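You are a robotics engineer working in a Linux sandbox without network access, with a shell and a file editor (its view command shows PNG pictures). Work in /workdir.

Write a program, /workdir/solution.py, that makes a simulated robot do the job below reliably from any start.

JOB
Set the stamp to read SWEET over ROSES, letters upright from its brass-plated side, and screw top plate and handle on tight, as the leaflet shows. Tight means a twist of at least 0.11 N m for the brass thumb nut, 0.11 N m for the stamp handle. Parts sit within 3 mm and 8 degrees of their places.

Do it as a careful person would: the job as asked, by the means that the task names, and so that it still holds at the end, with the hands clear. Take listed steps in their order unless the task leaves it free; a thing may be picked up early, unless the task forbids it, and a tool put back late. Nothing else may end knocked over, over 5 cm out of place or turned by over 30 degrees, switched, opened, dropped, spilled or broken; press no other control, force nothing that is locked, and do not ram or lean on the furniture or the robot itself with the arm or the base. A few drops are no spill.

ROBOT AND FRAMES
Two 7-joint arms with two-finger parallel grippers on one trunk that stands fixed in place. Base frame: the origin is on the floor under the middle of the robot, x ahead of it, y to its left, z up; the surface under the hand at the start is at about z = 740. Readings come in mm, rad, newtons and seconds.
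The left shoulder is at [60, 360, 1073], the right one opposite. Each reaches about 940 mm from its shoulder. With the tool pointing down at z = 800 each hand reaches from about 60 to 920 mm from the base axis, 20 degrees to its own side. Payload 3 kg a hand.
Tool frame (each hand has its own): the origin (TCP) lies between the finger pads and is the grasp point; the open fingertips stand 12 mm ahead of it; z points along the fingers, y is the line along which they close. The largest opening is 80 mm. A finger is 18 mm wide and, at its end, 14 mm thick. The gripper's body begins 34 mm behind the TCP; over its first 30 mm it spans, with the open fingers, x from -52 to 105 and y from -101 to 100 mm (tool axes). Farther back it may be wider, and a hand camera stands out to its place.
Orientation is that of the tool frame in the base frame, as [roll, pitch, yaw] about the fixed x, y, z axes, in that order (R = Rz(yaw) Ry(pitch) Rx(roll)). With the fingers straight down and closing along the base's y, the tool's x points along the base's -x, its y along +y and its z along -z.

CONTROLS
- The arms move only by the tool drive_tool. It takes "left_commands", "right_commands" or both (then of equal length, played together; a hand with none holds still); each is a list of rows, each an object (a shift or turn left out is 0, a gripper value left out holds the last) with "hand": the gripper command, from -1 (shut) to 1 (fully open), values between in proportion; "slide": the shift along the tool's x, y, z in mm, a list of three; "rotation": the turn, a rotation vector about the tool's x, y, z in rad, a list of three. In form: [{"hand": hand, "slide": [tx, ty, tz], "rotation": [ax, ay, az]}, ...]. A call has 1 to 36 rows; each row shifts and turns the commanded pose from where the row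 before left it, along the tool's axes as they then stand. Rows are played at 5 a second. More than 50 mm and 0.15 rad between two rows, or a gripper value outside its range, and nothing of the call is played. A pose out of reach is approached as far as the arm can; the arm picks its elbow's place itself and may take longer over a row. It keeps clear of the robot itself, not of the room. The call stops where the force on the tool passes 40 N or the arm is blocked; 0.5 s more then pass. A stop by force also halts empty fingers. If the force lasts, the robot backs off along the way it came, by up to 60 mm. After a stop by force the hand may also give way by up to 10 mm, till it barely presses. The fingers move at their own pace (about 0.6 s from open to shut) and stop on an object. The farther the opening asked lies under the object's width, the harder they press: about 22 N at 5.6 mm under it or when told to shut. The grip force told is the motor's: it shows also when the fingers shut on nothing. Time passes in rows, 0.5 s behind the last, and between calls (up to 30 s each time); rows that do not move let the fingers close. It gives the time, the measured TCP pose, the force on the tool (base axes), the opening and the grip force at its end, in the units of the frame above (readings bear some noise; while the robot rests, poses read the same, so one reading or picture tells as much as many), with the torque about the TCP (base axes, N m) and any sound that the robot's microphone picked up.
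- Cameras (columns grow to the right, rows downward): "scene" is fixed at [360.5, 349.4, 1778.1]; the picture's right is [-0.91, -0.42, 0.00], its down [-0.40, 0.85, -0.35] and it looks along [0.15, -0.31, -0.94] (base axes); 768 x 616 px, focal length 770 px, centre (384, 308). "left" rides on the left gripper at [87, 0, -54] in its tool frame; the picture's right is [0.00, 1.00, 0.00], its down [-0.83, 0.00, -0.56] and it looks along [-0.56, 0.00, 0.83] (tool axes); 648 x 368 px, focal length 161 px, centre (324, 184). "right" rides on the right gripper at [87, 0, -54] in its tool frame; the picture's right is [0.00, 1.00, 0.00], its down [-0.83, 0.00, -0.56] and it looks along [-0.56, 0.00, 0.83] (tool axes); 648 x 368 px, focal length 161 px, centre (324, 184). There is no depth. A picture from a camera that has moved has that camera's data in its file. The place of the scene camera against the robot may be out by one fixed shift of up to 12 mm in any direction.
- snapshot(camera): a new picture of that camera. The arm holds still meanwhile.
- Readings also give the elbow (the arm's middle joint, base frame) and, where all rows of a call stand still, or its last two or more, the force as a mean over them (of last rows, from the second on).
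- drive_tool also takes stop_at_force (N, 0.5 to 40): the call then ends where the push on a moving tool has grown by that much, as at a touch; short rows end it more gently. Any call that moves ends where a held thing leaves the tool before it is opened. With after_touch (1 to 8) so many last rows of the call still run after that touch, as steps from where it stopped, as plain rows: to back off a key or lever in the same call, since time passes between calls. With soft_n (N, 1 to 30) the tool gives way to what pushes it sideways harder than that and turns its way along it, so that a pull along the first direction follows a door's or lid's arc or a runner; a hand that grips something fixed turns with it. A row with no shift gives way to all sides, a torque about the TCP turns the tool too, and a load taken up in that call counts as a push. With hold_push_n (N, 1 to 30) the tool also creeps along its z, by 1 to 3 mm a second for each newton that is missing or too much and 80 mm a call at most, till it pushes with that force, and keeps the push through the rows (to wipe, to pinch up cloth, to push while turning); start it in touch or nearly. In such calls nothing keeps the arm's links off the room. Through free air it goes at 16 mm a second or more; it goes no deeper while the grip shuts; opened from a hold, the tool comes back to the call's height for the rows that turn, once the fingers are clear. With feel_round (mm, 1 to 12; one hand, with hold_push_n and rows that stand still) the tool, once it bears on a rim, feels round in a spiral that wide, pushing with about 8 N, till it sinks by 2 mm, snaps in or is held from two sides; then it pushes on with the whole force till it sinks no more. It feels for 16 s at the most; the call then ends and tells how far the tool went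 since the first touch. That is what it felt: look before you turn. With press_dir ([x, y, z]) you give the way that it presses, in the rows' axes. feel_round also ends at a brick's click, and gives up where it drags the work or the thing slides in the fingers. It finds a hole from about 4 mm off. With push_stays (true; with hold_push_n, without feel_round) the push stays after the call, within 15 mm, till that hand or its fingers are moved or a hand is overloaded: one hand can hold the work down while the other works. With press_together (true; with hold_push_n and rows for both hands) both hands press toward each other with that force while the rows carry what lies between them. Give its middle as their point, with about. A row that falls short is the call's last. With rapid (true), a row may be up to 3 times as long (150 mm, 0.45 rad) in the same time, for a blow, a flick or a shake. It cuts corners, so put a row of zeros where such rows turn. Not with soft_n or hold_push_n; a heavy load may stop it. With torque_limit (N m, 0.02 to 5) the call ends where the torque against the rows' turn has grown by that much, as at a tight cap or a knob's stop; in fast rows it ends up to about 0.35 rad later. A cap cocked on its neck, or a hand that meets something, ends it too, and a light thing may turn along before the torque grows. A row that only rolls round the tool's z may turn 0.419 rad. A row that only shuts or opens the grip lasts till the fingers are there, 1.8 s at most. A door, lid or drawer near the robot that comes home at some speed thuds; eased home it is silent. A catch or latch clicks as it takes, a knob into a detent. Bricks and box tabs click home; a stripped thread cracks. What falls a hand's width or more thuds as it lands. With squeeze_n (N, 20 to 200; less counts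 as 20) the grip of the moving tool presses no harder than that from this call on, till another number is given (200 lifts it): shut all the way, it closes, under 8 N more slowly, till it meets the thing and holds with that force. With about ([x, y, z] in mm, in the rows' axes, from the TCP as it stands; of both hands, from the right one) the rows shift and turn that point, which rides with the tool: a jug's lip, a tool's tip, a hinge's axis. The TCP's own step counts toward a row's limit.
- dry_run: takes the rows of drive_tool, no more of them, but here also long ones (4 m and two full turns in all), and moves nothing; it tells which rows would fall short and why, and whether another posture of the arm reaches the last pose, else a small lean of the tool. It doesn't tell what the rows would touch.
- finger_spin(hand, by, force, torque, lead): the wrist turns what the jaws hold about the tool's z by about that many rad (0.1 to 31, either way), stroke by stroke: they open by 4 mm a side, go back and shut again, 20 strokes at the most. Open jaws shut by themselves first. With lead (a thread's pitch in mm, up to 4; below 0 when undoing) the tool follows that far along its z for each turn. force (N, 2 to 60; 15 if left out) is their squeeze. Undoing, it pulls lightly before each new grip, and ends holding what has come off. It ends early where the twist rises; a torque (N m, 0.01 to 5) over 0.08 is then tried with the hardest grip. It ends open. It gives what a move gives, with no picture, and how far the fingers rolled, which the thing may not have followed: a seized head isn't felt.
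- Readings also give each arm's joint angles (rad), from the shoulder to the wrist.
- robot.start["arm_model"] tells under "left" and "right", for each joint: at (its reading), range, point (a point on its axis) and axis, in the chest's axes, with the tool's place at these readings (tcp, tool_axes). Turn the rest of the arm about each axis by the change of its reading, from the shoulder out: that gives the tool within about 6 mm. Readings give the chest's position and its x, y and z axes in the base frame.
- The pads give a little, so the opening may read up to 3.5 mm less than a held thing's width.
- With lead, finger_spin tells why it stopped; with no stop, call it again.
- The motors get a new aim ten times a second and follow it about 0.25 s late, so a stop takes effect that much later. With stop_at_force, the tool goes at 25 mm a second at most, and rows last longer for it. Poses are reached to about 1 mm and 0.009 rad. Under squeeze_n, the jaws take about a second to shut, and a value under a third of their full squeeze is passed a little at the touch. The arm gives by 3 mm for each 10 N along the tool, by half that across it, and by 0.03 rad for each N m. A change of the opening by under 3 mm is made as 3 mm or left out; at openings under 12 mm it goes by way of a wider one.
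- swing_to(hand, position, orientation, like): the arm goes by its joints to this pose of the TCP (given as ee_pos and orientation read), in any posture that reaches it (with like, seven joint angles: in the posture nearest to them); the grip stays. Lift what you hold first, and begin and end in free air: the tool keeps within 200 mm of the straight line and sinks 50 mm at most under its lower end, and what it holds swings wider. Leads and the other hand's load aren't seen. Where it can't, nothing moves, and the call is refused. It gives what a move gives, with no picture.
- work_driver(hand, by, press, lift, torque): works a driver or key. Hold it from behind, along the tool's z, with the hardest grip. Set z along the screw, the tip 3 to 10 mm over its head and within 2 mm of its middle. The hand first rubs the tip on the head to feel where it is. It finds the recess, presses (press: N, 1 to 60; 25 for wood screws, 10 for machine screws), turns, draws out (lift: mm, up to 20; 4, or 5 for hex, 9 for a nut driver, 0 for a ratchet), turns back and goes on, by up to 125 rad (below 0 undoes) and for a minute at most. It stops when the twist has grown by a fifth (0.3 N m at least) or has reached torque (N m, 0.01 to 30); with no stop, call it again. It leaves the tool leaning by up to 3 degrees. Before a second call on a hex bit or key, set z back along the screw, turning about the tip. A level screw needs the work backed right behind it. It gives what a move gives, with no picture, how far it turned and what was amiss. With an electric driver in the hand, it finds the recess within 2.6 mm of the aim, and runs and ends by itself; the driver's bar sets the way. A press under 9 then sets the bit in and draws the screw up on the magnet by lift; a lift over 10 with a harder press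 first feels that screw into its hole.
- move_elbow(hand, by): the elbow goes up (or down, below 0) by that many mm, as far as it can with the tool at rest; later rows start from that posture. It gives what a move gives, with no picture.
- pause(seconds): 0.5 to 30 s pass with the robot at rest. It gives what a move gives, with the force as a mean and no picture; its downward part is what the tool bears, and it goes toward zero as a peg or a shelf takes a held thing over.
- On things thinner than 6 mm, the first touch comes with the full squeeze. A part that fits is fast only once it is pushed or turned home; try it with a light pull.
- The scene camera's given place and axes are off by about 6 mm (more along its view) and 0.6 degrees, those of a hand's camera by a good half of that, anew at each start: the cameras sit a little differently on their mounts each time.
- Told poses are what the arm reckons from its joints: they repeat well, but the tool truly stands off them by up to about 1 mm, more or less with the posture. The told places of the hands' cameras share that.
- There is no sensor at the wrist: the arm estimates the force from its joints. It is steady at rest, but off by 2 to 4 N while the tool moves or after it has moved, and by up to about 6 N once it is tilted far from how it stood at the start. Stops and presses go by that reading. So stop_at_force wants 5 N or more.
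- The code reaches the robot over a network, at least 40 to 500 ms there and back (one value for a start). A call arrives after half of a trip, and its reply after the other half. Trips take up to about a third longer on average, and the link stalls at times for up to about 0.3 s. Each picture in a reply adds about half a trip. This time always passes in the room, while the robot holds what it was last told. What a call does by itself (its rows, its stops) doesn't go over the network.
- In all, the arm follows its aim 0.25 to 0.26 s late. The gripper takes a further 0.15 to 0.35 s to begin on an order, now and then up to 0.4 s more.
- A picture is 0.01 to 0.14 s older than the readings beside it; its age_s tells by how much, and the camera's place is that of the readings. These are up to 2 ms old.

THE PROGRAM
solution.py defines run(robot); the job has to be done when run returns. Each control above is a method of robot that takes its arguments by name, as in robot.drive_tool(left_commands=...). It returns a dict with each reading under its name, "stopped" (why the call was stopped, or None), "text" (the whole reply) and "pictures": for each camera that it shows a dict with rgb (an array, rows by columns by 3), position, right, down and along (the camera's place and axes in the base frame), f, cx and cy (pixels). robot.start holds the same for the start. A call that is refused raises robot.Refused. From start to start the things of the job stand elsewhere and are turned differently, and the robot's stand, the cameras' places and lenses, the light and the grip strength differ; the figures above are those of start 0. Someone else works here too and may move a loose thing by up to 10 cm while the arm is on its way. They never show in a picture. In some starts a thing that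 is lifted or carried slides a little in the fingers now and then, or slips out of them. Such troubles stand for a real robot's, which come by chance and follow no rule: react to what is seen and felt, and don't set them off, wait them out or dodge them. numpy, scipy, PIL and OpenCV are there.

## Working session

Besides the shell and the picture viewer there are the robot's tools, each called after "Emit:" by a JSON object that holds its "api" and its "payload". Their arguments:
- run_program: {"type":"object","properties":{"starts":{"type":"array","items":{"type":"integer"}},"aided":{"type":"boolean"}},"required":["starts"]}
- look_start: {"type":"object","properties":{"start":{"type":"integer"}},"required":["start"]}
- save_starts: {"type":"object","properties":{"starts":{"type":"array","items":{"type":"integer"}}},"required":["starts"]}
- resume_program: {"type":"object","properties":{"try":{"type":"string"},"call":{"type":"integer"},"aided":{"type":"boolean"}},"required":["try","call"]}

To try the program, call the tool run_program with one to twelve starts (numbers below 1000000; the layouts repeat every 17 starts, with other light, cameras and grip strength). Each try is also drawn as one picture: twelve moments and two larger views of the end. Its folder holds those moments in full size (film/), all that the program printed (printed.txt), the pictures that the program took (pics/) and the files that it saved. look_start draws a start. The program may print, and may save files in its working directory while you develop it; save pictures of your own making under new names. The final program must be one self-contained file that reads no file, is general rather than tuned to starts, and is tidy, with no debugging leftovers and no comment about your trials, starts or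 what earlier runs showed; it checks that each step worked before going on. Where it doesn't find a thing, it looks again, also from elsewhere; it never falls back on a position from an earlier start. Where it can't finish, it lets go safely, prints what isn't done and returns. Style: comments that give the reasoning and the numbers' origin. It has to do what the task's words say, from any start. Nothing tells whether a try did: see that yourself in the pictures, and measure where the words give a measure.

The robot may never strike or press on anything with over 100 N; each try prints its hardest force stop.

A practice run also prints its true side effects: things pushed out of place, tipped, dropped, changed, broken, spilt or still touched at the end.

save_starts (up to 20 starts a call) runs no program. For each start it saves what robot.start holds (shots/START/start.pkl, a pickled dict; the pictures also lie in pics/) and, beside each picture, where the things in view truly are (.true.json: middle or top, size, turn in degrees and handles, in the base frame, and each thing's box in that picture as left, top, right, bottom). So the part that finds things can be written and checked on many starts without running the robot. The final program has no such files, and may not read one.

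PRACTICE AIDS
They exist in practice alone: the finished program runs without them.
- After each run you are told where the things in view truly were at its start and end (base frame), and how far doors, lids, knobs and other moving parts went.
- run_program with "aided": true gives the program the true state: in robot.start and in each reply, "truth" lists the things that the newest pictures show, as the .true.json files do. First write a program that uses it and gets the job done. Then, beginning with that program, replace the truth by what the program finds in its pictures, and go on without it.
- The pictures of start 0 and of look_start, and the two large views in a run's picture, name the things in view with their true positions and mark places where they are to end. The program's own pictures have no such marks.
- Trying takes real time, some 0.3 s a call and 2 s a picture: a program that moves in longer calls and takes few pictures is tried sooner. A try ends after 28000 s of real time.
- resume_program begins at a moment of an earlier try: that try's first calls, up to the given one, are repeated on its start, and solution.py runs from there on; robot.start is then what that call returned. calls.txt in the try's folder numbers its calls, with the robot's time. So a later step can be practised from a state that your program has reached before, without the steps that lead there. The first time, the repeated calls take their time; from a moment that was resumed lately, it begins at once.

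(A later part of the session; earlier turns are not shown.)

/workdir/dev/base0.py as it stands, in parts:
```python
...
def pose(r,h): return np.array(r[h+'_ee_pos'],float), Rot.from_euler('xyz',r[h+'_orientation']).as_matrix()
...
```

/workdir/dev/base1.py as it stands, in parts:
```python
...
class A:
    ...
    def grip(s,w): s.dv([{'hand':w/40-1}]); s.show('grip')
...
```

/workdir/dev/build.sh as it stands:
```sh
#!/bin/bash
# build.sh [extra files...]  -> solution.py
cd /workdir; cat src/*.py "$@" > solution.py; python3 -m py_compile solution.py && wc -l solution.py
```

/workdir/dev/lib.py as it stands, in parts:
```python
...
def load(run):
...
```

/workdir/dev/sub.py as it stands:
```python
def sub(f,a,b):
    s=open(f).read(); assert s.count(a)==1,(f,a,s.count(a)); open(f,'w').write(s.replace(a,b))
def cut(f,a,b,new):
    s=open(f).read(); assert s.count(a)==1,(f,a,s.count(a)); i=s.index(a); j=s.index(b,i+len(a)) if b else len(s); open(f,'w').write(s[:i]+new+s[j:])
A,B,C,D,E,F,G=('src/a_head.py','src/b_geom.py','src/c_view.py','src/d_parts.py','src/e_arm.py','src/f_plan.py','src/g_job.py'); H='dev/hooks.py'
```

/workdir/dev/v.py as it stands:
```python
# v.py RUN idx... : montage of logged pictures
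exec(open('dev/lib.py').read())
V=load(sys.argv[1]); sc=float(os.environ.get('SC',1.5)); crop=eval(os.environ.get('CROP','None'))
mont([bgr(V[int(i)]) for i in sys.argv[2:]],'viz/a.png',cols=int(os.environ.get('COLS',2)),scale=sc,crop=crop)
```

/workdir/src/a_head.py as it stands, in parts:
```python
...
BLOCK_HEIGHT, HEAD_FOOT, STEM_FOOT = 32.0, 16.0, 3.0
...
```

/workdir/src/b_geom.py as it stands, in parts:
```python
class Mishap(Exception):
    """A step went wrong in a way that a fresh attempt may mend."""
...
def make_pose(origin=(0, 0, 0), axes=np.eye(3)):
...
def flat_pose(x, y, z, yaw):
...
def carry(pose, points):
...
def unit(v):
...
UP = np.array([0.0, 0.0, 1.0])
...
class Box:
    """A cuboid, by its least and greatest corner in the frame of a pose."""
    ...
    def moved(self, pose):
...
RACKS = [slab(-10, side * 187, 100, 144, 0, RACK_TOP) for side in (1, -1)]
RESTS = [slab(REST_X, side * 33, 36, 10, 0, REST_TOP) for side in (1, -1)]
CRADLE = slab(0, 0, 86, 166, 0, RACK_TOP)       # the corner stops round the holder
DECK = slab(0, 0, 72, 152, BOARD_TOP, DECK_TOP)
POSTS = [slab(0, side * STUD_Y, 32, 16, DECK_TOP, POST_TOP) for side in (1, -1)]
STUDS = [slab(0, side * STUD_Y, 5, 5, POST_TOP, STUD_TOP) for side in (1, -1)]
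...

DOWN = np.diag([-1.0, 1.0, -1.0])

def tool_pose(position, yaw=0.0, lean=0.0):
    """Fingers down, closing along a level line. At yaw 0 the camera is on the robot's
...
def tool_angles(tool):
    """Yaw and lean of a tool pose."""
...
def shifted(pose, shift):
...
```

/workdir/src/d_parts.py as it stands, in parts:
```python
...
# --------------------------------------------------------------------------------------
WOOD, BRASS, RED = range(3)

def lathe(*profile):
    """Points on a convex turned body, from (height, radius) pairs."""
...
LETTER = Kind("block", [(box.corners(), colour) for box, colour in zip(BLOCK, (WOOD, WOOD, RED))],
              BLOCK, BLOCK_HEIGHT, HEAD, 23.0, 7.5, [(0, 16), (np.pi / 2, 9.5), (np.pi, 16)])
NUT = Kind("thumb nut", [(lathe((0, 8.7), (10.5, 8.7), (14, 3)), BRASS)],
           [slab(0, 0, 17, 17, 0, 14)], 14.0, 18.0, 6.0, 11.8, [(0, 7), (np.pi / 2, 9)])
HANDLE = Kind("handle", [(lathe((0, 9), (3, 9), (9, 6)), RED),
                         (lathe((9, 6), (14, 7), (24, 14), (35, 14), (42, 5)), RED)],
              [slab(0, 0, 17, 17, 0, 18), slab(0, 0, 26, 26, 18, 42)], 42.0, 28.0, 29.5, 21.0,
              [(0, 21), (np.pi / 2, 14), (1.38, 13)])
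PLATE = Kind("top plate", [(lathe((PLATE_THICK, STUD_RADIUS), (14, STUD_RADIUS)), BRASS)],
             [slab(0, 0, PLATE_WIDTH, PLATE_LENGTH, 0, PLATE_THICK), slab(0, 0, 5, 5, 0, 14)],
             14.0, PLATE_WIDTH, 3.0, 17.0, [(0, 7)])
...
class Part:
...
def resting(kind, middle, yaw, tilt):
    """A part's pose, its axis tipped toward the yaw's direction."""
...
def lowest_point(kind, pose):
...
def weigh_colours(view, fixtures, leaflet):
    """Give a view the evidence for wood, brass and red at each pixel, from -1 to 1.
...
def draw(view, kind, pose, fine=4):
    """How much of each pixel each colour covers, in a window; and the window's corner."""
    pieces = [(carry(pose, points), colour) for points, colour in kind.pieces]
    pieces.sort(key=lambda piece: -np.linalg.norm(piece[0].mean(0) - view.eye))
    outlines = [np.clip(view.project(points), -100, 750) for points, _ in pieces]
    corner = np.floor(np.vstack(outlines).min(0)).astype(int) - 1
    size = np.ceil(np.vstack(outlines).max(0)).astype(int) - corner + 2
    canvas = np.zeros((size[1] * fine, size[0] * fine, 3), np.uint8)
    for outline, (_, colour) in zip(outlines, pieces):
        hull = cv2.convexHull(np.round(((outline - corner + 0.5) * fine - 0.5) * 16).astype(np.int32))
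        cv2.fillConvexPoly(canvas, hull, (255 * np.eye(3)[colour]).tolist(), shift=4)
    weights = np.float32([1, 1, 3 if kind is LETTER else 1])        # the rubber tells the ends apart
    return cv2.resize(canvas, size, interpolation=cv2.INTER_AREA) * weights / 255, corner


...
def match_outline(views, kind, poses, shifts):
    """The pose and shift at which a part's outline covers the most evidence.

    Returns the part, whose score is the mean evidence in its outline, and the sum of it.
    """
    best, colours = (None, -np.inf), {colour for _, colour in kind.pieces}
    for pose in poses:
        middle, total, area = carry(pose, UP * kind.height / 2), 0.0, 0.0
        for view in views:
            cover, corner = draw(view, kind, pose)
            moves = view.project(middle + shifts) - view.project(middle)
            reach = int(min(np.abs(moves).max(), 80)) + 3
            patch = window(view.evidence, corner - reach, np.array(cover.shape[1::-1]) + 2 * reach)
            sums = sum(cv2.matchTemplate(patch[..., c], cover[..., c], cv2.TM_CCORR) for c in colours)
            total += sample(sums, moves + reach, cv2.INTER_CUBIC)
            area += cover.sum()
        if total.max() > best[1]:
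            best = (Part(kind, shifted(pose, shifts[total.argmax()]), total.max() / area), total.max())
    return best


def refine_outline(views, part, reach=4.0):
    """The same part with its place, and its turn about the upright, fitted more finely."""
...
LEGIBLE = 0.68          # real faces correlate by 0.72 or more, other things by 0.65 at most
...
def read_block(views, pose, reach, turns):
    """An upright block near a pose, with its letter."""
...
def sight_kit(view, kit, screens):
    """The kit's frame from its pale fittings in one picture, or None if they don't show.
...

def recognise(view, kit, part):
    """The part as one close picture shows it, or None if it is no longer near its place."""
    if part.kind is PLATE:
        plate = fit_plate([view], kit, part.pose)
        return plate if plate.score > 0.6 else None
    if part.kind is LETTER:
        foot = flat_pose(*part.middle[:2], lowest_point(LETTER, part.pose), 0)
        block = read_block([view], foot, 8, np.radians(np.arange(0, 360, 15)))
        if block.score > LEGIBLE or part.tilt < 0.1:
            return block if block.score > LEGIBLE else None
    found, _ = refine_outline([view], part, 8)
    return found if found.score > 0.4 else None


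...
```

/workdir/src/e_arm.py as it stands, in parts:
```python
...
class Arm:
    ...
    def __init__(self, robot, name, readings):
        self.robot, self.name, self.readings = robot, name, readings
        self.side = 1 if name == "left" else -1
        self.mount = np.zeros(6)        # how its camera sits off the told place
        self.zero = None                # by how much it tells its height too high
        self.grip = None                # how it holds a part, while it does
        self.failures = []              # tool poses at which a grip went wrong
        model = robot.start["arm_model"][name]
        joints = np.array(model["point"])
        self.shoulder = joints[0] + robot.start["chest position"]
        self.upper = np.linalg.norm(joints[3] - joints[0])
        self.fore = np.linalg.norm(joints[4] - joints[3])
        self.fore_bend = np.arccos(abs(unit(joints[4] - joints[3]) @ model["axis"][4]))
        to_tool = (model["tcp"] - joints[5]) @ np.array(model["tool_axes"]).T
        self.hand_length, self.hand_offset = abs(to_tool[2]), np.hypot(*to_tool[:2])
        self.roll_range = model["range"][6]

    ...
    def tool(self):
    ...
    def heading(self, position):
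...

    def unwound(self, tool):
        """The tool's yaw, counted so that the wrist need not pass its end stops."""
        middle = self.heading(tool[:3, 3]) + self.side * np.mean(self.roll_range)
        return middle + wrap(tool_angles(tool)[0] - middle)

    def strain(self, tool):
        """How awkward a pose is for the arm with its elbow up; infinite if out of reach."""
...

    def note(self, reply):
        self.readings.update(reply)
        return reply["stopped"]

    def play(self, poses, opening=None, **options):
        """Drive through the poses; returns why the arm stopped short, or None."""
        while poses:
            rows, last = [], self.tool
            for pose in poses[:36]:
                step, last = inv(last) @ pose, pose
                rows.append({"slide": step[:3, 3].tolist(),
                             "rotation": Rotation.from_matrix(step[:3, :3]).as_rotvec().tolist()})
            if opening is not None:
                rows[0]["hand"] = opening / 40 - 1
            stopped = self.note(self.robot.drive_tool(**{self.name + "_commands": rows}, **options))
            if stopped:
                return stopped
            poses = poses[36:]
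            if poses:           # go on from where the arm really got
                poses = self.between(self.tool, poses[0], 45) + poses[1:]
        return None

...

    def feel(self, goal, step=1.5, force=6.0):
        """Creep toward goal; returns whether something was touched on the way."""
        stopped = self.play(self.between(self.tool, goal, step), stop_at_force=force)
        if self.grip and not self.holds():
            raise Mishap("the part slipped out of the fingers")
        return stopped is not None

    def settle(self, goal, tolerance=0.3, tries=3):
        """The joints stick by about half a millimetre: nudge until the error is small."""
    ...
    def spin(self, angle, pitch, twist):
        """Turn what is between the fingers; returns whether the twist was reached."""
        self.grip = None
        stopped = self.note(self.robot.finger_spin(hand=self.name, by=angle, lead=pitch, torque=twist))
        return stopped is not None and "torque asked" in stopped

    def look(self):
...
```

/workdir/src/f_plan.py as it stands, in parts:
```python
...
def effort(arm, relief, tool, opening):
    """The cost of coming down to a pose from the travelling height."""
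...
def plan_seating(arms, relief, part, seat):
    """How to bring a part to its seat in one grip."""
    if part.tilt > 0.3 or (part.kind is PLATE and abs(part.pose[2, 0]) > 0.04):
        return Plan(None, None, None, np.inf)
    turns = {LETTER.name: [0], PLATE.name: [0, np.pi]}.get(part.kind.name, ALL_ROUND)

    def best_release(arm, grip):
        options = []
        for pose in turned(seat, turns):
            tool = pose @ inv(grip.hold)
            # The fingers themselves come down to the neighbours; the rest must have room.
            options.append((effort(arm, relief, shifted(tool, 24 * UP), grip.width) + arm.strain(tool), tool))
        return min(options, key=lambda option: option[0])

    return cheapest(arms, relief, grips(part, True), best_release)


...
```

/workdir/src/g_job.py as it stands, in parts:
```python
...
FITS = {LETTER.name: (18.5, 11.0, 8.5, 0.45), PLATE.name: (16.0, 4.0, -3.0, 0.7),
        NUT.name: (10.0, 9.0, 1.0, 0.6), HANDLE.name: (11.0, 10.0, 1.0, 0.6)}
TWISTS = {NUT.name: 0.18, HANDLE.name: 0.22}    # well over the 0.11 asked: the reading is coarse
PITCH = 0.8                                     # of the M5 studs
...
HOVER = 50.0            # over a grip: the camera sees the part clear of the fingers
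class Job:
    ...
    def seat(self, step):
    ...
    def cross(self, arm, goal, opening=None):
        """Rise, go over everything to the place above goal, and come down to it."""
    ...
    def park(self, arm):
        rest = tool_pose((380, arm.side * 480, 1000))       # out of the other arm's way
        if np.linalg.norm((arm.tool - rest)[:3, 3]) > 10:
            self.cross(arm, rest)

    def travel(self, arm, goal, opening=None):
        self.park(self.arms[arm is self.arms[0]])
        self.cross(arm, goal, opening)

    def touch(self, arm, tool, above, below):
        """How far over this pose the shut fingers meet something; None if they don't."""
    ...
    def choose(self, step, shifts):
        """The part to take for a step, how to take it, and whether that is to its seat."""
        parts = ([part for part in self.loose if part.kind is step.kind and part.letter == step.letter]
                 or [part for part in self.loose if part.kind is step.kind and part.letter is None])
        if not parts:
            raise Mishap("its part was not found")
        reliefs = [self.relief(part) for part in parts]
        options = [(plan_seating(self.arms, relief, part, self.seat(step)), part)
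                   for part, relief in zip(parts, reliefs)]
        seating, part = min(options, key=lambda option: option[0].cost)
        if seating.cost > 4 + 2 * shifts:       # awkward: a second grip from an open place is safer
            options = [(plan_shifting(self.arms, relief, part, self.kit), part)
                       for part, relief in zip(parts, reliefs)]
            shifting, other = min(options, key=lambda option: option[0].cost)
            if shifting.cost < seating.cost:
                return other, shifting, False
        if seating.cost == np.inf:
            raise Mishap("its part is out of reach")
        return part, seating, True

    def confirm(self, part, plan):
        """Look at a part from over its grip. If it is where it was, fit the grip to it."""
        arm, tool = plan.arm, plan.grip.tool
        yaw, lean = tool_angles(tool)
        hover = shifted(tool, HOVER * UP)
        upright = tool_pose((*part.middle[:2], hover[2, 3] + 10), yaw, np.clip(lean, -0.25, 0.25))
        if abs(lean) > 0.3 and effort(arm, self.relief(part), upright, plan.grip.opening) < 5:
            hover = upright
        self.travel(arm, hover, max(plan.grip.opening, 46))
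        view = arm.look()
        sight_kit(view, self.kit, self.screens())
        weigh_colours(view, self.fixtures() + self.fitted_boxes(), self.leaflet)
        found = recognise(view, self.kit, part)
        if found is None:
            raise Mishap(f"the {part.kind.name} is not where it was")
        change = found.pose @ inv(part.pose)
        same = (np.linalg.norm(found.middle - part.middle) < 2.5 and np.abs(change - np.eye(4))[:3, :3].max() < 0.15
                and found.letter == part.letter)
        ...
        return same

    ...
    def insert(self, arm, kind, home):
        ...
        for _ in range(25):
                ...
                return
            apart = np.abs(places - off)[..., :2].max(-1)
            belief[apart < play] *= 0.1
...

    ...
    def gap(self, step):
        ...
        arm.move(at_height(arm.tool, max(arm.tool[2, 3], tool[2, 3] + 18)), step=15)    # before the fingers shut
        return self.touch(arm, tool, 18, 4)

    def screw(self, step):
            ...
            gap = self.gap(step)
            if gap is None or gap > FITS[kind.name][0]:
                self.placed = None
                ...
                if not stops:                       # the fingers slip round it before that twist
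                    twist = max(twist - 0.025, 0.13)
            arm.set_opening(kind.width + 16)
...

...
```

```bash
cd /workdir; c(){ grep -m1 -B$2 -A$3 "$4" runs/016_start$1/trace.txt | cut -c1-190; echo; }; c 4 3 16 "grip on the block failed"; c 0 9 1 "not seated"; c 2 8 0 "not seated"; c 3 3 3 "not where"; c 5 9 3 "fell short"; c 1 5 0 "has slid"
```

```text
[ 82  132.3] ==  letter 2 of SWEET W
[ 82  132.3]   plan seat W [833. 206. 756.] tilt 0.0 left cost 2.3 [-0.37 -0.24] > [-0.   -0.24] [688. -38.] 37.0
[ 86  141.0]   recog #25 ('W', 0.96, array([ 0.16, -0.25,  0.  ])) dz -0.11 T:block [1.16 1.14 0.  ] tilt 0
[ 90  148.3] !!! MISHAP in pick the grip on the block failed
[134  204.2] survey [671.94 -59.99 740.  ] ['thumb[734  84]', 'thumb[771 295]', 'T[537 203]', 'S[583  49]', 'block[864 270]', 'E[576 148]', 'handl~1.6[ 736 -337]', 'E[ 684 -346]', 'S[ 516 -2
[134  204.2] ==  letter 2 of SWEET W
[134  204.2]   plan seat None [864. 270. 756.] tilt 0.0 left cost 2.5 [-0.61 -0.12] > [ 3.14 -0.12] [690. -37.] 37.0
[138  221.0]   recog #46 ('W', 0.94, array([-0.99,  0.07,  0.  ])) dz -0.33 T:block [1.65 1.33 0.  ] tilt 0
[138  221.0]   plan seat W [863. 270. 756.] tilt 0.0 left cost 2.1 [-0.38 -0.12] > [-0.   -0.12] [688. -37.] 37.0
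[142  224.6]   recog #47 ('W', 0.96, array([0.14, 0.4 , 0.  ])) dz -0.01 T:block [1.51 0.93 0.  ] tilt 0
[144  229.4]      * drive_tool left None ['ELBOW [385.8, 382.1, 1077.0]'] [862.8, 270.4, 778.0] 37.0
[145  230.7]      * drive_tool left None ['ELBOW [385.8, 382.1, 1077.0]'] [862.7, 270.3, 777.9] 18.1
[145  230.7]   picked w 18.1 miss [-0.05  0.1   0.41]
[148  235.3]   holder #48 [671.07 -60.88] 0.0 [ 0.23 -0.03] -1.4 dz -0.06
[148  235.3]   face aim 0.87 tool-frame shift [-0.2  -0.4   0.02] T:block [0.64 1.04 0.25] tilt 0
[153  243.3]     peck [0. 0.] -> [-0.35  0.13  8.97] False [0.7, 0.0, 2.5]
[161  254.9]     gap left None
[161  254.9] !!! MISHAP in verify letter 2 of SWEET is not seated
[205  312.4] survey [671.63 -62.04 740.  ] ['thumb[734  84]', 'T[538 202]', 'thumb[771 294]', 'S[583  49]', 'E[576 148]', 'handl~1.6[ 734 -339]', 'E[ 683 -348]', 'S[ 516 -243]', 'O[ 719 -172
[205  312.4] ==  letter 2 of SWEET W

[187  346.1]   face verify 0.94 tool-frame shift [ 0.2 -0.2  0. ] T:block [0.18 0.05 0.  ] tilt 0
[187  346.1] ==  letter 5 of SWEET T
[187  346.1]   plan seat T [538. 190. 765.] tilt 0.0 right cost 1.1 [2. 0.] > [0. 0.] [690.  -4.] 37.0
[190  349.5]   recog #37 ('T', 0.92, array([0.02, 0.59, 0.  ])) dz 0.49 T:block [-0.3   0.01  0.  ] tilt 0
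[194  356.6]   picked w 18.2 miss [ 0.06  0.14 -0.41]
[197  361.8]   holder #38 [672.61  39.85] 0.7 [0.14 0.01] 1.2 dz 0.30
[197  361.8]   face aim 0.8 tool-frame shift [-2.8 -1.1 -0. ] T:block [-2.27  0.6   0.49] tilt 1
[202  369.3]     peck [0. 0.] -> [0.55 0.41 7.91] False [1.8, -3.7, 2.2]
[210  381.6]     gap right None
[210  381.6] !!! MISHAP in verify letter 5 of SWEET is not seated
[255  441.4] survey [672.3   39.83 740.  ] ['thumb[597 329]', 'S[576 165]', 'handl~1.4[ 698 -237]', 'block~1.6[ 789 -243]', 'O[ 453 -154]', 'thumb[471 -58]', 'S[ 553 -195]', 'R[ 412 -111]', 

[300  423.1] ==  letter 5 of ROSES S
[300  423.1]   plan seat S [791.  99. 765.] tilt 0.0 left cost 2.2 [-0.28 -0.12] > [-1.57 -0.12] [ 706. -104.] 37.0
[304  432.8]   recog #52 ('S', 0.96, array([-0.39,  0.1 ,  0.  ])) dz -0.35 T:block [-0.15  1.17  0.  ] tilt 0
[307  438.3]   picked w 18.4 miss [ 0.07 -0.48  0.65]
[310  442.2]   holder #53 [721.98 -60.63] 0.3 [ 0.56 -0.88] -4.0 dz -0.45
[310  442.2]   face aim 0.9 tool-frame shift [-1.39 -0.7   0.17] T:block [1.02 2.37 0.79] tilt 1
[312  446.4]     peck [0. 0.] -> [0.02 0.62 8.04] False [0.0, -0.3, 0.4]
[321  457.6]     gap left None
[321  457.6] !!! MISHAP in verify letter 5 of ROSES is not seated

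[331  508.8]   plan SHIFT None [ 871. -161.  756.] tilt 0.0 right cost 3.2 [ 1.21 -0.62] > [ 3.14 -0.62] [ 463. -240.] 37.0
[334  518.0]      * drive_tool right None ['ELBOW [385.0, -383.1, 1092.2]'] [870.8, -163.4, 824.8] 46.0
[335  518.0]   recog #51 None dz -1.24 T:block [-1.11 -1.43  0.  ] tilt 0
[335  518.0] !!! MISHAP in confirm the block is not where it was
[337  521.0]      * drive_tool right None ['ELBOW [385.1, -384.1, 1091.9]'] [870.7, -163.3, 824.0] 56.0
[380  575.4] survey [671.38  40.71 740.  ] ['thumb[527 320]', 'thumb[746 155]', 'handl~1.6[ 494 -168]', 'block[ 870 -162]', 'top p[547  40]'] [array([-1.18,  0.24, -1.13]), array([0.27, 0.94
[380  575.4] ==  letter 5 of ROSES S

[446  914.9]   recog #61 (None, np.float32(0.65), array([-0.44,  1.81,  0.  ])) dz -0.35 T:b nut [ 0.79 -1.22  0.  ] tilt 0
[451  921.9]   picked w 16.4 miss [-0.52 -0.31  0.15]
[454  925.5]   holder #62 [671.96 -10.96] 1.1 [-0.73 -0.87] -3.0 dz -0.16
[459  931.7]     peck [0. 0.] -> [-0.05  0.78  5.09] True [0.1, 0.9, -0.9]
[460  959.1]      * finger_spin right None ['fingers rolled: 6.283', 'strokes: 4'] [670.8, -78.2, 807.0] 26.9
[466  966.7]     gap right 4.6
[469 1032.4]      * finger_spin right None ['fingers rolled: 18.675', 'strokes: 7'] [671.6, -77.8, 801.9] 27.6
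[472 1035.7]      * drive_tool right None ['ELBOW [192.1, -60.8, 1069.0]'] [671.1, -77.5, 841.3] 0.0
[473 1036.5]      * drive_tool right None ['ELBOW [192.1, -60.8, 1069.0]'] [671.2, -77.6, 841.4] 0.0
[473 1036.5] !!! MISHAP in cross the right arm fell short
[475 1038.8]      * drive_tool right None ['ELBOW [192.1, -60.8, 1069.0]'] [671.3, -77.8, 841.4] 36.0
[476 1039.7]      * drive_tool right None ['ELBOW [192.1, -60.8, 1069.0]'] [671.3, -77.8, 841.4] 36.0
[477 1040.5]      * drive_tool right None ['ELBOW [192.1, -60.8, 1069.0]'] [671.3, -77.8, 841.4] 36.0

[274  408.2]   plan seat E [746.  -9. 765.] tilt 0.0 left cost 1.3 [0.23 0.  ] > [-1.57  0.  ] [656.  69.] 37.0
[277  412.9]   recog #47 ('E', 0.9, array([0.16, 0.56, 0.  ])) dz 0.28 T:block [-0.71 -0.44  0.  ] tilt 0
[281  419.8]   picked w 18.1 miss [-0.09 -0.09  0.18]
[284  424.6]   holder #48 [672.7   89.84] -0.2 [0.25 0.94] -2.6 dz 0.01
[284  424.6]   face aim 0.81 tool-frame shift [4.3 1.  0. ] T:block [-0.26 -3.75 -2.66] tilt 0
[284  424.6] !!! MISHAP in aim the block has slid in the fingers
```

```bash
cd /workdir && export OMP_NUM_THREADS=1 OPENBLAS_NUM_THREADS=1; sed -n '440,446p;458,474p' runs/016_start5/calls.txt | cut -c1-260; grep -n "nut\|finger_spin\|gap" runs/016_start5/trace.txt | tail -22 | cut -c1-200; grep -A40 "==  the left thumb" runs/016_start1/trace.txt | cut -c1-170;  python3 dev/v.py 016_start3 51 4
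```

```text
440 904.3 s drive_tool
441 905.3 s drive_tool
442 906.3 s drive_tool
443 909.8 s drive_tool
444 913.9 s drive_tool
445 914.9 s drive_tool
446 915.0 s snapshot
458 929.0 s drive_tool
459 931.7 s drive_tool
460 959.1 s finger_spin
461 960.0 s drive_tool
462 960.8 s drive_tool
463 962.1 s drive_tool
464 962.9 s drive_tool
465 965.7 s drive_tool
466 966.7 s drive_tool
467 967.9 s drive_tool
468 970.2 s drive_tool
469 1032.4 s finger_spin
470 1033.6 s drive_tool
471 1034.4 s drive_tool
472 1035.7 s drive_tool
473 1036.5 s drive_tool
474 1037.7 s drive_tool
112:[323  508.7]     gap right 0.7
122:[348  541.4]     gap right 0.7
131:[371  573.0]     gap right 1.0
132:[371  573.0] ==  the left thumb nut 
134:[376  582.2]   recog #59 (None, np.float32(0.8), array([ 0.62, -0.38,  0.  ])) dz 0.28 T:b nut [-2.29  1.02  0.  ] tilt 0
138:[390  617.8]      * finger_spin left None ['fingers rolled: 6.283', 'strokes: 3'] [672.9, 57.5, 807.4] 27.6
139:[396  629.6]     gap left 4.1
140:[399  695.5]      * finger_spin left None ['fingers rolled: 19.024', 'strokes: 7'] [670.8, 59.1, 803.4] 27.6
141:[405  707.6]     gap left 2.0
142:[408  783.7]      * finger_spin left the twist at the wrist rose to the torque asked for ['fingers rolled: 16.406', 'strokes: 8'] [671.1, 56.2, 804.4] 28.0
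143:[414  793.3]     gap left 0.3
144:[417  833.6]      * finger_spin left None ['fingers rolled: 8.639', 'strokes: 4'] [671.9, 56.6, 807.0] 28.3
145:[423  844.9]     gap left 0.4
146:[426  870.4]      * finger_spin left the twist at the wrist rose to the torque asked for ['fingers rolled: 1.117', 'strokes: 4'] [671.5, 56.0, 805.5] 28.7
147:[432  879.9]     gap left 0.3
148:[435  896.4]      * finger_spin left the twist at the wrist rose to the torque asked for ['fingers rolled: 0.384', 'strokes: 2'] [672.0, 57.1, 804.9] 28.0
149:[441  905.3]     gap left 0.3
150:[441  905.3] ==  the right thumb nut 
152:[446  914.9]   recog #61 (None, np.float32(0.65), array([-0.44,  1.81,  0.  ])) dz -0.35 T:b nut [ 0.79 -1.22  0.  ] tilt 0
156:[460  959.1]      * finger_spin right None ['fingers rolled: 6.283', 'strokes: 4'] [670.8, -78.2, 807.0] 26.9
157:[466  966.7]     gap right 4.6
158:[469 1032.4]      * finger_spin right None ['fingers rolled: 18.675', 'strokes: 7'] [671.6, -77.8, 801.9] 27.6
[403  605.0] ==  the left thumb nut 
[403  605.0]   plan seat None [692. 462. 747.] tilt 0.0 left cost 0.9 [-0.52  0.  ] > [-1.05  0.  ] [673. 158.] 36.0
[407  610.2]   recog #78 (None, np.float32(0.82), array([ 0.62, -1.  ,  0.  ])) dz -0.08 T:b nut [-2.13  0.58  0.  ] tilt 0
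[412  617.8]   picked w 16.8 miss [ 0.4   0.14 -0.18]
[415  621.6]   holder #79 [672.46  90.12] -2.8 [0.13 0.93] -1.9 dz 0.35
[419  627.1]     peck [0. 0.] -> [-0.21  0.49  7.53] True [1.8, 0.5, 2.5]
[420  654.7]      * finger_spin left None ['fingers rolled: 6.283', 'strokes: 4'] [672.2, 157.1, 810.0] 27.4
[426  663.5]     gap left 4.4
[429  730.2]      * finger_spin left None ['fingers rolled: 17.977', 'strokes: 7'] [673.1, 157.0, 804.0] 28.3
[435  741.9]     gap left 2.1
[438  814.9]      * finger_spin left the twist at the wrist rose to the torque asked for ['fingers rolled: 15.935', 'strokes: 8'] [672.4, 157.0, 802.8] 28.5
[444  824.3]     gap left 0.1
[447  872.8]      * finger_spin left None ['fingers rolled: 7.069', 'strokes: 6'] [673.1, 157.5, 804.1] 28.3
[453  884.7]     gap left 0.1
[456  909.5]      * finger_spin left the twist at the wrist rose to the torque asked for ['fingers rolled: 2.234', 'strokes: 3'] [672.8, 157.5, 804.5] 28.1
[462  920.3]     gap left 0.3
[465  944.8]      * finger_spin left the twist at the wrist rose to the torque asked for ['fingers rolled: 2.251', 'strokes: 3'] [673.5, 158.1, 804.0] 28.1
[471  955.1]     gap left 0.2
[471  955.1] ==  the right thumb nut 
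[471  955.1]   plan seat None [439. 200. 747.] tilt 0.0 right cost 1.0 [2.62 0.  ] > [1.57 0.  ] [672.  24.] 36.0
[476  966.5]   recog #80 (None, np.float32(0.79), array([-1.56,  0.38,  0.  ])) dz 0.00 T:b nut [ 1.13 -0.66  0.  ] tilt 0
[479  972.4]   picked w 16.6 miss [-0.17 -0.43  0.4 ]
[482  976.2]   holder #81 [672.2  90.1] 0.3 [-0.24  0.31] -1.9 dz 0.30
[485  981.4]     peck [0. 0.] -> [ 0.25 -0.84  5.3 ] True [0.3, 0.4, 1.3]
[486 1009.3]      * finger_spin right None ['fingers rolled: 6.283', 'strokes: 4'] [672.9, 22.4, 808.0] 26.6
[492 1018.2]     gap right 4.4
[495 1085.2]      * finger_spin right None ['fingers rolled: 18.675', 'strokes: 7'] [671.9, 22.1, 803.4] 26.7
[501 1098.0]     gap right 1.8
[504 1169.5]      * finger_spin right None ['fingers rolled: 18.675', 'strokes: 7'] [671.7, 22.2, 803.3] 27.4
[510 1182.8]     gap right 0.1
[513 1217.2]      * finger_spin right the twist at the wrist rose to the torque asked for ['fingers rolled: 4.869', 'strokes: 4'] [672.1, 22.7, 805.1] 27.4
[519 1228.4]     gap right 0.2
[522 1274.6]      * finger_spin right the twist at the wrist rose to the torque asked for ['fingers rolled: 4.957', 'strokes: 6'] [671.9, 23.3, 805.1] 27.4
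[528 1285.2]     gap right 0.2
[528 1285.2] ==  the handle 
[528 1285.2]   plan SHIFT None [ 584. -172.  763.] tilt 1.6 right cost 2.6 [1.8  0.85] > [ 3.14 -0.72] [ 412. -280.] 46.0
[532 1294.1]   recog #82 (None, np.float32(0.93), array([-0.38,  0.19,  0.  ])) dz -0.15 T:andle [-0.09 -1.01  0.  ] tilt 90
[535 1300.6]   picked w 26.1 miss [-0.55 -0.22  0.08]
[539 1309.6]     touch in put_down [0.42 0.2  8.89] [-2.1, 1.5, 1.3]
[541 1312.5]   plan seat None [ 400. -280.  761.] tilt 0.0 left cost 0.9 [-2.1  0. ] > [-1.05  0.  ] [672.  90.] 46.0
[546 1326.2]   recog #83 (None, np.float32(0.91), array([-1.56, -1.19,  0.  ])) dz 0.00 T:andle [0.61 0.9  0.  ] tilt 0
```

View /workdir/viz/a.png

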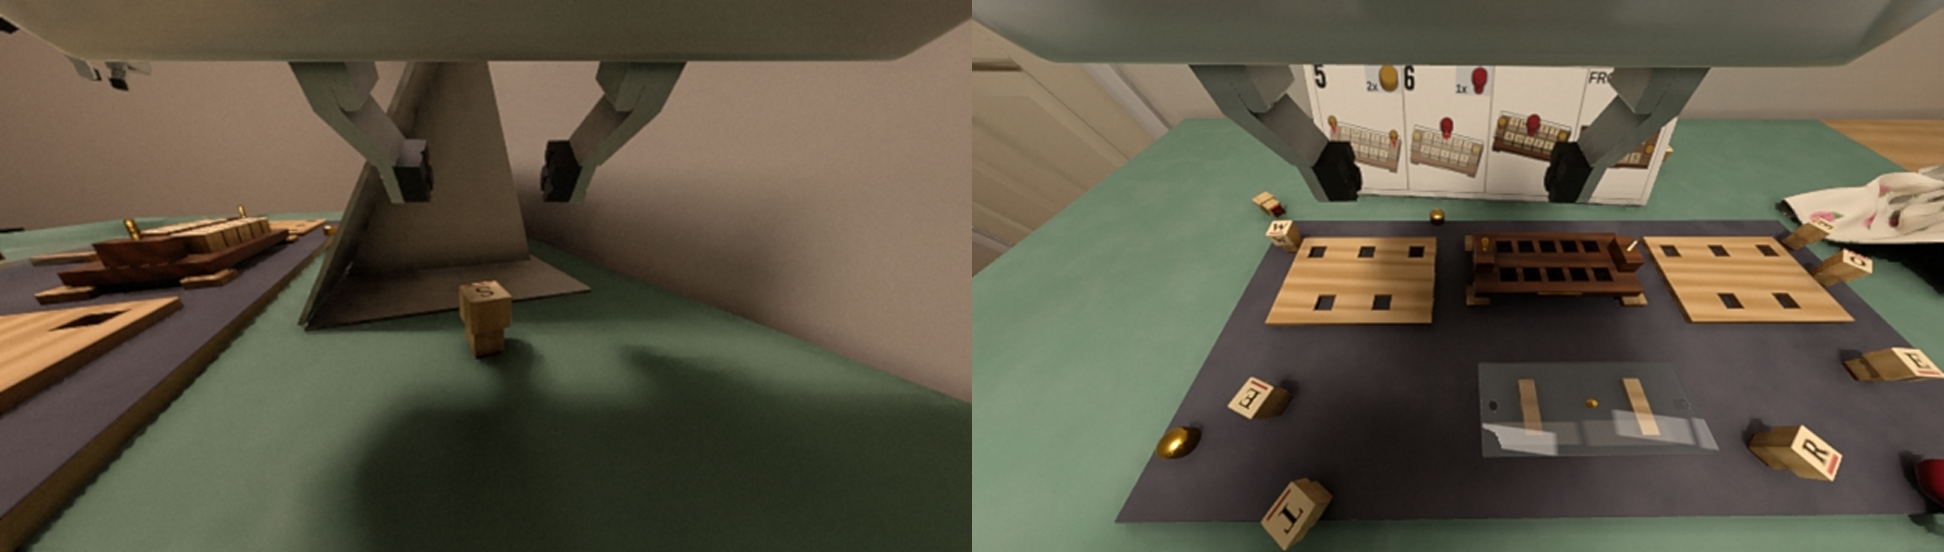

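```bash
cd /workdir && cat > solution.py <<'E'
def run(robot):
    s = robot.start
    print([k for k in s if not k.startswith('left')])
    for k in ('right_joint angles','right_orientation','right_ee_pos','right_elbow'): print(k, s[k])
    print(s['arm_model']['right']['range'] if 'arm_model' in s else None)
E
```

```text
(no output)
```

Emit:
{"api": "resume_program", "payload": {"try": "016_start5", "call": 473}}

```text
start 5: the program ran to its end; ended at 1037 s after 0 calls; force stops 0; side effects: none; picture: runs/017_start5/film.png
truly, at the start (base frame, mm): letter block middle [418.0, -122.0, 756.0], turned -66.0 degrees; letter block middle [623.0, 94.0, 765.0], turned 129.0 degrees; letter block middle [469.0, -246.0, 749.0], turned 30.0 degrees; letter block middle [579.0, 202.0, 765.0], turned -144.0 degrees; letter block middle [877.0, 241.0, 756.0], turned 53.0 degrees; letter block middle [730.0, 137.0, 765.0], turned -137.0 degrees; letter block middle [845.0, -283.0, 756.0], turned 148.0 degrees; letter block middle [711.0, 334.0, 756.0], turned 22.0 degrees; letter block middle [540.0, -276.0, 765.0], turned -53.0 degrees; letter block middle [721.0, -165.0, 765.0], turned 84.0 degrees; clear top plate middle [547.0, -10.0, 764.0], turned -90.0 degrees; brass thumb nut middle [780.0, 236.0, 747.0], turned -31.0 degrees; brass thumb nut middle [518.0, 164.0, 756.0], turned -22.0 degrees; stamp handle middle [541.0, -227.0, 763.0], turned 14.0 degrees; stamp holder middle [672.0, -10.0, 773.0], turned -90.0 degrees; stamp project board middle [617.0, -10.0, 748.0], turned -90.0 degrees
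truly, at the end (base frame, mm): letter block middle [689.0, 32.0, 767.0], turned -90.0 degrees; letter block middle [689.0, 10.0, 767.0], turned -90.0 degrees; letter block middle [655.0, -33.0, 767.0], turned -90.0 degrees; letter block middle [688.0, -11.0, 767.0], turned -90.0 degrees; letter block middle [689.0, -56.0, 767.0], turned -90.0 degrees; letter block middle [655.0, 33.0, 767.0], turned -90.0 degrees; letter block middle [655.0, 11.0, 767.0], turned -90.0 degrees; letter block middle [655.0, -11.0, 767.0], turned -90.0 degrees; letter block middle [688.0, -34.0, 767.0], turned -90.0 degrees; letter block middle [654.0, -55.0, 767.0], turned -90.0 degrees; clear top plate middle [672.0, -10.0, 790.0], turned -91.0 degrees; brass thumb nut middle [672.0, 56.0, 796.0], turned -104.0 degrees; brass thumb nut middle [672.0, -78.0, 798.0], turned -40.0 degrees; stamp handle middle [541.0, -227.0, 763.0], turned 14.0 degrees; stamp holder middle [672.0, -11.0, 773.0], turned -90.0 degrees; stamp project board middle [617.0, -11.0, 748.0], turned -90.0 degrees
['stopped', 'text', 'clock', 'right_ee_pos', 'right_orientation', 'right_contact_force', 'right_wrist_torque', 'right_width', 'right_gripper_force', 'right_joint angles', 'right_elbow', 'right hand out of reach, approached as far as the arm can', "right joints allow a turn about the tool's z of", 'chest position', 'chest axes', 'pictures', 'arm_model']
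right_joint angles [-1.731, -1.569, 1.625, 1.618, 1.574, 1.511, 2.075]
right_orientation [3.14, -0.005, 0.859]
right_ee_pos [671.4, -77.5, 841.6]
right_elbow [191.9, -60.9, 1069.0]
[[-2.86234, 2.86234], [-1.72788, 1.72788], [-2.86234, 2.86234], [0.10472, 3.03687], [-2.86234, 2.86234], [-0.57596, 3.12414], [-3.64774, 2.07694]]
```

```bash
cd /workdir && export OMP_NUM_THREADS=1 OPENBLAS_NUM_THREADS=1; tail -16 runs/016_start1/trace.txt | cut -c1-170; cat runs/016_start*/trace.txt | grep -E "gap (left|right)" | awk '{print $NF}' | sort -n | uniq -c | tr '\n' ' '; for f in runs/016_start*/trace.txt; do awk '/==  letter/{if(n)printf "%d ",n; n=0} /==  the top/{exit} /peck/{n++} END{print n}' $f; done; grep -h -m2 gap runs/016_start*/trace.txt | tr '\n' ' '
cat > dev/t8.py <<'E'
exec(open('dev/lib.py').read())
import itertools
R=[]
for run in sorted(glob.glob('runs/01[56]_*')):
    V=load(run); J=pickle.load(open(f'{run}/jobs.pkl','rb')); L=pickle.load(open(f'{run}/log.pkl','rb'))
    for i,v in enumerate(V):
        if 'confirm' not in v.who: continue
        j=J[max(k for k in J if k<=L[i]['call'])]; kit=j['kit']
        nuts=[t for t in v.truth if 'nut' in t['name'] and t['tilt']<5 and t['centre'][2]<780 and np.linalg.norm((t['centre']-v.tool[:3,3])[:2])<12]
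        H=[t for t in v.truth if t['name']=='stamp holder']
        if not nuts: continue
        k=sight_kit(v,kit,[b.moved(kit) for b in [DECK]+POSTS]); 
        weigh_colours(v,[b.moved(kit) for b in RACKS+RESTS+[CRADLE,DECK]+POSTS+STUDS],[Box(*b) for b in j['leaflet']])
        c=np.array(nuts[0]['centre'],float); out=[]
        for low in (0,2,3,4,5):
            NUT.pieces[0]=(lathe((low,8.7),(10.5,8.7),(14,3)),BRASS)
            p,_=refine_outline([v],Part(NUT,resting(NUT,c,0,0)),8); e=v.tool[:3,:3].T@(p.middle-c); out.append(f'{e[:2]} {p.score:.2f}')
        print(run[5:],i,v.arm,c[2],*out)
E
python3 dev/t8.py
```

```text
[528 1285.2] ==  the handle 
[528 1285.2]   plan SHIFT None [ 584. -172.  763.] tilt 1.6 right cost 2.6 [1.8  0.85] > [ 3.14 -0.72] [ 412. -280.] 46.0
[532 1294.1]   recog #82 (None, np.float32(0.93), array([-0.38,  0.19,  0.  ])) dz -0.15 T:andle [-0.09 -1.01  0.  ] tilt 90
[535 1300.6]   picked w 26.1 miss [-0.55 -0.22  0.08]
[539 1309.6]     touch in put_down [0.42 0.2  8.89] [-2.1, 1.5, 1.3]
[541 1312.5]   plan seat None [ 400. -280.  761.] tilt 0.0 left cost 0.9 [-2.1  0. ] > [-1.05  0.  ] [672.  90.] 46.0
[546 1326.2]   recog #83 (None, np.float32(0.91), array([-1.56, -1.19,  0.  ])) dz 0.00 T:andle [0.61 0.9  0.  ] tilt 0
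[549 1332.7]   picked w 26.4 miss [-0.14 -0.05 -0.3 ]
[552 1337.2]   holder #84 [672.73  90.22] -3.6 [0.07 1.02] 0.0 dz 0.50
[556 1343.1]     peck [0. 0.] -> [ 0.17 -1.06  5.4 ] True [1.0, 0.0, -0.7]
[557 1371.9]      * finger_spin left None ['fingers rolled: 6.283', 'strokes: 4'] [672.4, 89.9, 828.0] 41.5
[561 1379.1]     gap left 2.0
[564 1445.1]      * finger_spin left the twist at the wrist rose to the torque asked for ['fingers rolled: 14.172', 'strokes: 7'] [672.8, 90.6, 822.9] 42.0
[568 1453.7]     gap left 0.4
[571 1470.6]      * finger_spin left the twist at the wrist rose to the torque asked for ['fingers rolled: 0.035', 'strokes: 2'] [672.5, 90.5, 823.6] 41.9
[575 1478.2]     gap left 0.2
      1 -0.5       1 -0.29       8 -0.2      10 -0.1       7 0.0       3 None      15 0.1       7 0.2       9 0.3       4 0.4       1 0.6       4 0.7       2 0.8       1 1.0       1 1.8       2 2.0       1 2.1       1 4.1       2 4.4       1 4.6 1 1 1 1 1 0
1 1 1 1 1 2 1 2 1 1
2 1 1 1 1 1 1 1 1 1 0
1 1 1 3 1 3 1 2 1 0
1 1 0
1 1 1 1 1 1 1 1 3 1
[  9   17.3]     gap left 0.4 [ 35   59.5]     gap right 0.6 [  9   19.8]     gap left 0.3 [ 35   58.0]     gap right 0.4 [  9   16.6]     gap left 0.1 [ 35   52.8]     gap right 0.7 [  9   18.8]     gap left 0.3 [ 35   59.5]     gap right 0.2 [  9   18.1]     gap left 0.0 [ 35   61.3]     gap right 0.1 [  9   16.6]     gap left 0.2 [ 35   54.0]     gap right -0.2 015_start4 77 left 747.0 [-0.3  -1.11] 0.79 [ 0.26 -1.22] 0.85 [ 0.94 -1.26] 0.88 [ 1.18 -1.19] 0.89 [ 1.44 -1.26] 0.91
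015_start4 80 left 756.0 [-0.01 -1.37] 0.70 [ 0.36 -1.38] 0.75 [ 0.36 -1.38] 0.78 [ 0.36 -1.38] 0.80 [ 0.42 -1.57] 0.82
015_start7 81 left 747.0 [-1.81  0.81] 0.84 [-0.62  0.81] 0.89 [-0.37  0.81] 0.90 [-0.19  0.81] 0.93 [0.38 0.81] 0.95
015_start7 84 right 756.0 [ 0.56 -0.63] 0.61 [ 0.81 -0.63] 0.67 [ 1.   -0.63] 0.69 [ 1.19 -0.63] 0.73 [ 1.37 -0.63] 0.75
016_start1 78 left 747.0 [-2.21  0.55] 0.81 [-1.35  0.78] 0.85 [-0.52  0.73] 0.88 [-0.1   0.71] 0.90 [0.15 0.64] 0.91
016_start1 80 right 747.0 [-1.18 -0.04] 0.80 [-0.47  0.06] 0.86 [-0.51 -0.14] 0.87 [ 0.32 -0.19] 0.90 [ 0.58 -0.12] 0.92
016_start5 59 left 747.0 [-2.37 -0.82] 0.79 [-1.44 -0.81] 0.84 [-1.37 -0.81] 0.86 [-0.44 -0.81] 0.88 [-0.44 -0.81] 0.90
016_start5 61 right 756.0 [-1.19  0.63] 0.65 [-0.62  0.63] 0.71 [-0.62  0.63] 0.73 [-0.75  0.63] 0.75 [-0.56  0.63] 0.78
```

```bash
cd /workdir && cat > dev/p1.py <<'E'
exec(open('dev/sub.py').read())
# nut's dull foot
sub(D,'WOOD, BRASS, RED = range(3)','WOOD, BRASS, RED, DULL = range(4)       # a nut\'s foot is dull: it mirrors the ground')
sub(D,'[(lathe((0, 8.7), (10.5, 8.7), (14, 3)), BRASS)],','[(lathe((4, 8.7), (10.5, 8.7), (14, 3)), BRASS), (lathe((0, 8.7), (4, 8.7)), DULL)],')
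sub(D,'(255 * np.eye(3)[colour]).tolist()','(255 * np.eye(4)[colour, :3]).tolist()')
sub(D,'{colour for _, colour in kind.pieces}','{colour for _, colour in kind.pieces} - {DULL}')
cut(D,'    if part.kind is LETTER:\n        foot =','    found, _ = refine_outline([view], part, 8)','''    if part.kind is LETTER:
        foot = flat_pose(*part.middle[:2], lowest_point(LETTER, part.pose), 0)
        block = read_block([view], foot, 8, np.radians(np.arange(0, 360, 15)))
        if block.score > LEGIBLE:
            return block
        if part.tilt < 0.1 and (part.letter or steepness(view.eye, part) > 0.6):
            return None
''')
sub(D,'def recognise(','''def steepness(eye, part):
    """The sine of the angle at which a camera looks down on a part's top."""
    return unit(eye - part.middle - UP * part.kind.height / 2)[2]


def recognise(''')
# Arm
sub(E,'''    def unwound(self, tool):
        """The tool's yaw, counted so that the wrist need not pass its end stops."""
        middle = self.heading(tool[:3, 3]) + self.side * np.mean(self.roll_range)
''','''    def unwound(self, tool):
        """The tool's yaw, counted so that the wrist need not pass its end stops."""
        here = np.allclose(tool, self.tool)
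        roll = self.readings[self.name + "_joint angles"][6] if here else np.mean(self.roll_range)
        middle = self.heading(tool[:3, 3]) + self.side * roll
''')
cut(E,'    def note(self, reply):','    def play(','''    def call(self, control, **arguments):
        try:
            reply = getattr(self.robot, control)(**arguments)
        except self.robot.Refused as refusal:
            raise Mishap(f"the {self.name} arm refused: {refusal}") from refusal
        self.readings.update(reply)
        return reply

''')
sub(E,'''self.note(self.robot.drive_tool(**{self.name + "_commands": rows}, **options))''','''self.call("drive_tool", **{self.name + "_commands": rows}, **options)["stopped"]''')
sub(E,'''self.note(self.robot.finger_spin(hand=self.name, by=angle, lead=pitch, torque=twist))''','''self.call("finger_spin", hand=self.name, by=angle, lead=pitch, torque=twist)["stopped"]''')
sub(E,'''        return stopped is not None

''','''        return stopped is not None or (self.tool - goal)[2, 3] > 2.5      # the stop comes late

''')
sub(E,'''        """Creep toward goal;''','''        """Creep down toward goal;''')
sub(E,'''    def feel(self, goal''','''    def retreat(self, rest):
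        """Get out of any posture: up and back without turning, then by the joints."""
        for position in (self.tool[:3, 3] + 60 * UP, rest[:3, 3]):
            start = self.tool
            count = int(np.linalg.norm(position - start[:3, 3]) / 30) + 2
            self.play([make_pose(point, start[:3, :3]) for point in np.linspace(start[:3, 3], position, count)[1:]])
        self.call("swing_to", hand=self.name, position=rest[:3, 3].tolist(), like=self.first_posture,
                  orientation=Rotation.from_matrix(rest[:3, :3]).as_euler("xyz").tolist())

    def feel(self, goal''')
sub(E,'''        model = robot.start["arm_model"][name]
''','''        self.first_posture = list(robot.start[name + "_joint angles"])
        model = robot.start["arm_model"][name]
''')
# Job
sub(G,'NUT.name: (10.0, 9.0, 1.0, 0.6), HANDLE.name: (11.0, 10.0, 1.0, 0.6)}','NUT.name: (10.0, 6.4, 0.0, 1.0), HANDLE.name: (11.0, 7.4, 0.0, 1.0)}')
sub(G,'TWISTS = {NUT.name: 0.18,','TWISTS = {NUT.name: 0.165,')
sub(G,'twist - 0.025, 0.13)','twist - 0.02, 0.13)')
sub(G,'return self.touch(arm, tool, 18, 4)','return self.touch(arm, tool, 18, 7)')
sub(G,'if gap is None or gap > FITS[kind.name][0]:','if gap is None or not -2 < gap < FITS[kind.name][0]:')
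sub(G,'''        if np.linalg.norm((arm.tool - rest)[:3, 3]) > 10:
            self.cross(arm, rest)
''','''        if np.linalg.norm((arm.tool - rest)[:3, 3]) > 10:
            try:
                self.cross(arm, rest)
            except Mishap:
                arm.retreat(rest)
''')
sub(G,'''        options = [(plan_seating(self.arms, relief, part, self.seat(step)), part)
                   for part, relief in zip(parts, reliefs)]
        seating, part = min''','''        options = [(plan_seating(self.arms, relief, part, self.seat(step)), part)
                   for part, relief in zip(parts, reliefs)]
        seating, part = min''')
sub(F,'''    if part.tilt > 0.3 or (part.kind is PLATE and abs(part.pose[2, 0]) > 0.04):''','''    unread = part.kind is LETTER and part.letter is None
    if unread or part.tilt > 0.3 or (part.kind is PLATE and abs(part.pose[2, 0]) > 0.04):''')
cut(G,'''        hover = shifted(tool, HOVER * UP)''','''        view = arm.look()''','''        opening, relief = max(plan.grip.opening, 46), self.relief(part)

        def drawback(hover):
            aslant = max(0.0, 0.65 - steepness(carry(hover, CAMERA), part))
            turn = abs(tool_angles(hover)[1] - lean)
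            return (effort(arm, relief, hover, opening) + 25 * aslant + 0.5 * turn
                    + (hover - tool)[2, 3] / 60)

        leans = {lean, np.clip(lean, -0.25, 0.25), max(lean, -0.4)} - {lean} if lean > 0.3 else {
            lean, max(lean, -0.25), max(lean, -0.4)}
        self.travel(arm, min((tool_pose(tool[:3, 3] + height * UP, yaw, other)
                              for height in (HOVER, HOVER + 20, HOVER + 45) for other in leans), key=drawback), opening)
''')
sub(G,'''        leans = {lean, np.clip(lean, -0.25, 0.25), max(lean, -0.4)} - {lean} if lean > 0.3 else {
            lean, max(lean, -0.25), max(lean, -0.4)}
''','''        leans = {np.clip(lean, -limit, limit) for limit in (0.25, 0.4, 1.2)}
''')
sub(G,'''            turn = abs(tool_angles(hover)[1] - lean)
            return (effort(arm, relief, hover, opening) + 25 * aslant + 0.5 * turn
                    + (hover - tool)[2, 3] / 60)
''','''            return (effort(arm, relief, hover, opening) + 25 * aslant
                    + 3 * abs(tool_angles(hover)[1]) + (hover - tool)[2, 3] / 40)
''')
sub(B,'DOWN = np.diag','CAMERA = np.array([87.0, 0.0, -54.0])       # in the tool\'s frame\nDOWN = np.diag')
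sub(G,'''            apart = np.abs(places - off)''','''            if kind is LETTER and off[2] > HEAD_FOOT + 1.5:
                raise Mishap("the block has slid in the fingers")
            apart = np.abs(places - off)''')
E
python3 dev/p1.py && dev/build.sh dev/hooks.py; grep -n "def confirm" -A32 src/g_job.py
```

```text
1795 solution.py
194:    def confirm(self, part, plan):
195-        """Look at a part from over its grip. If it is where it was, fit the grip to it."""
196-        arm, tool = plan.arm, plan.grip.tool
197-        yaw, lean = tool_angles(tool)
198-        opening, relief = max(plan.grip.opening, 46), self.relief(part)
199-
200-        def drawback(hover):
201-            aslant = max(0.0, 0.65 - steepness(carry(hover, CAMERA), part))
202-            return (effort(arm, relief, hover, opening) + 25 * aslant
203-                    + 3 * abs(tool_angles(hover)[1]) + (hover - tool)[2, 3] / 40)
204-
205-        leans = {np.clip(lean, -limit, limit) for limit in (0.25, 0.4, 1.2)}
206-        self.travel(arm, min((tool_pose(tool[:3, 3] + height * UP, yaw, other)
207-                              for height in (HOVER, HOVER + 20, HOVER + 45) for other in leans), key=drawback), opening)
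208-        view = arm.look()
209-        sight_kit(view, self.kit, self.screens())
210-        weigh_colours(view, self.fixtures() + self.fitted_boxes(), self.leaflet)
211-        found = recognise(view, self.kit, part)
212-        if found is None:
213-            raise Mishap(f"the {part.kind.name} is not where it was")
214-        change = found.pose @ inv(part.pose)
215-        same = (np.linalg.norm(found.middle - part.middle) < 2.5 and np.abs(change - np.eye(4))[:3, :3].max() < 0.15
216-                and found.letter == part.letter)
217-        part.pose, part.letter = found.pose, found.letter
218-        plan.grip.tool = tool_pose(carry(change, tool[:3, 3]) - view.lifted * UP, yaw + yaw_of(change), lean)
219-        return same
220-
221-    def pick(self, part, plan):
222-        """Grip the part and lift it."""
223-        arm, grip = plan.arm, plan.grip
224-        arm.move(shifted(grip.tool, HOVER * UP), opening=grip.opening)
225-        if arm.feel(grip.tool, 5, 8) and arm.tool[2, 3] > grip.tool[2, 3] + 3:
226-            arm.failures.append(grip.tool)
```

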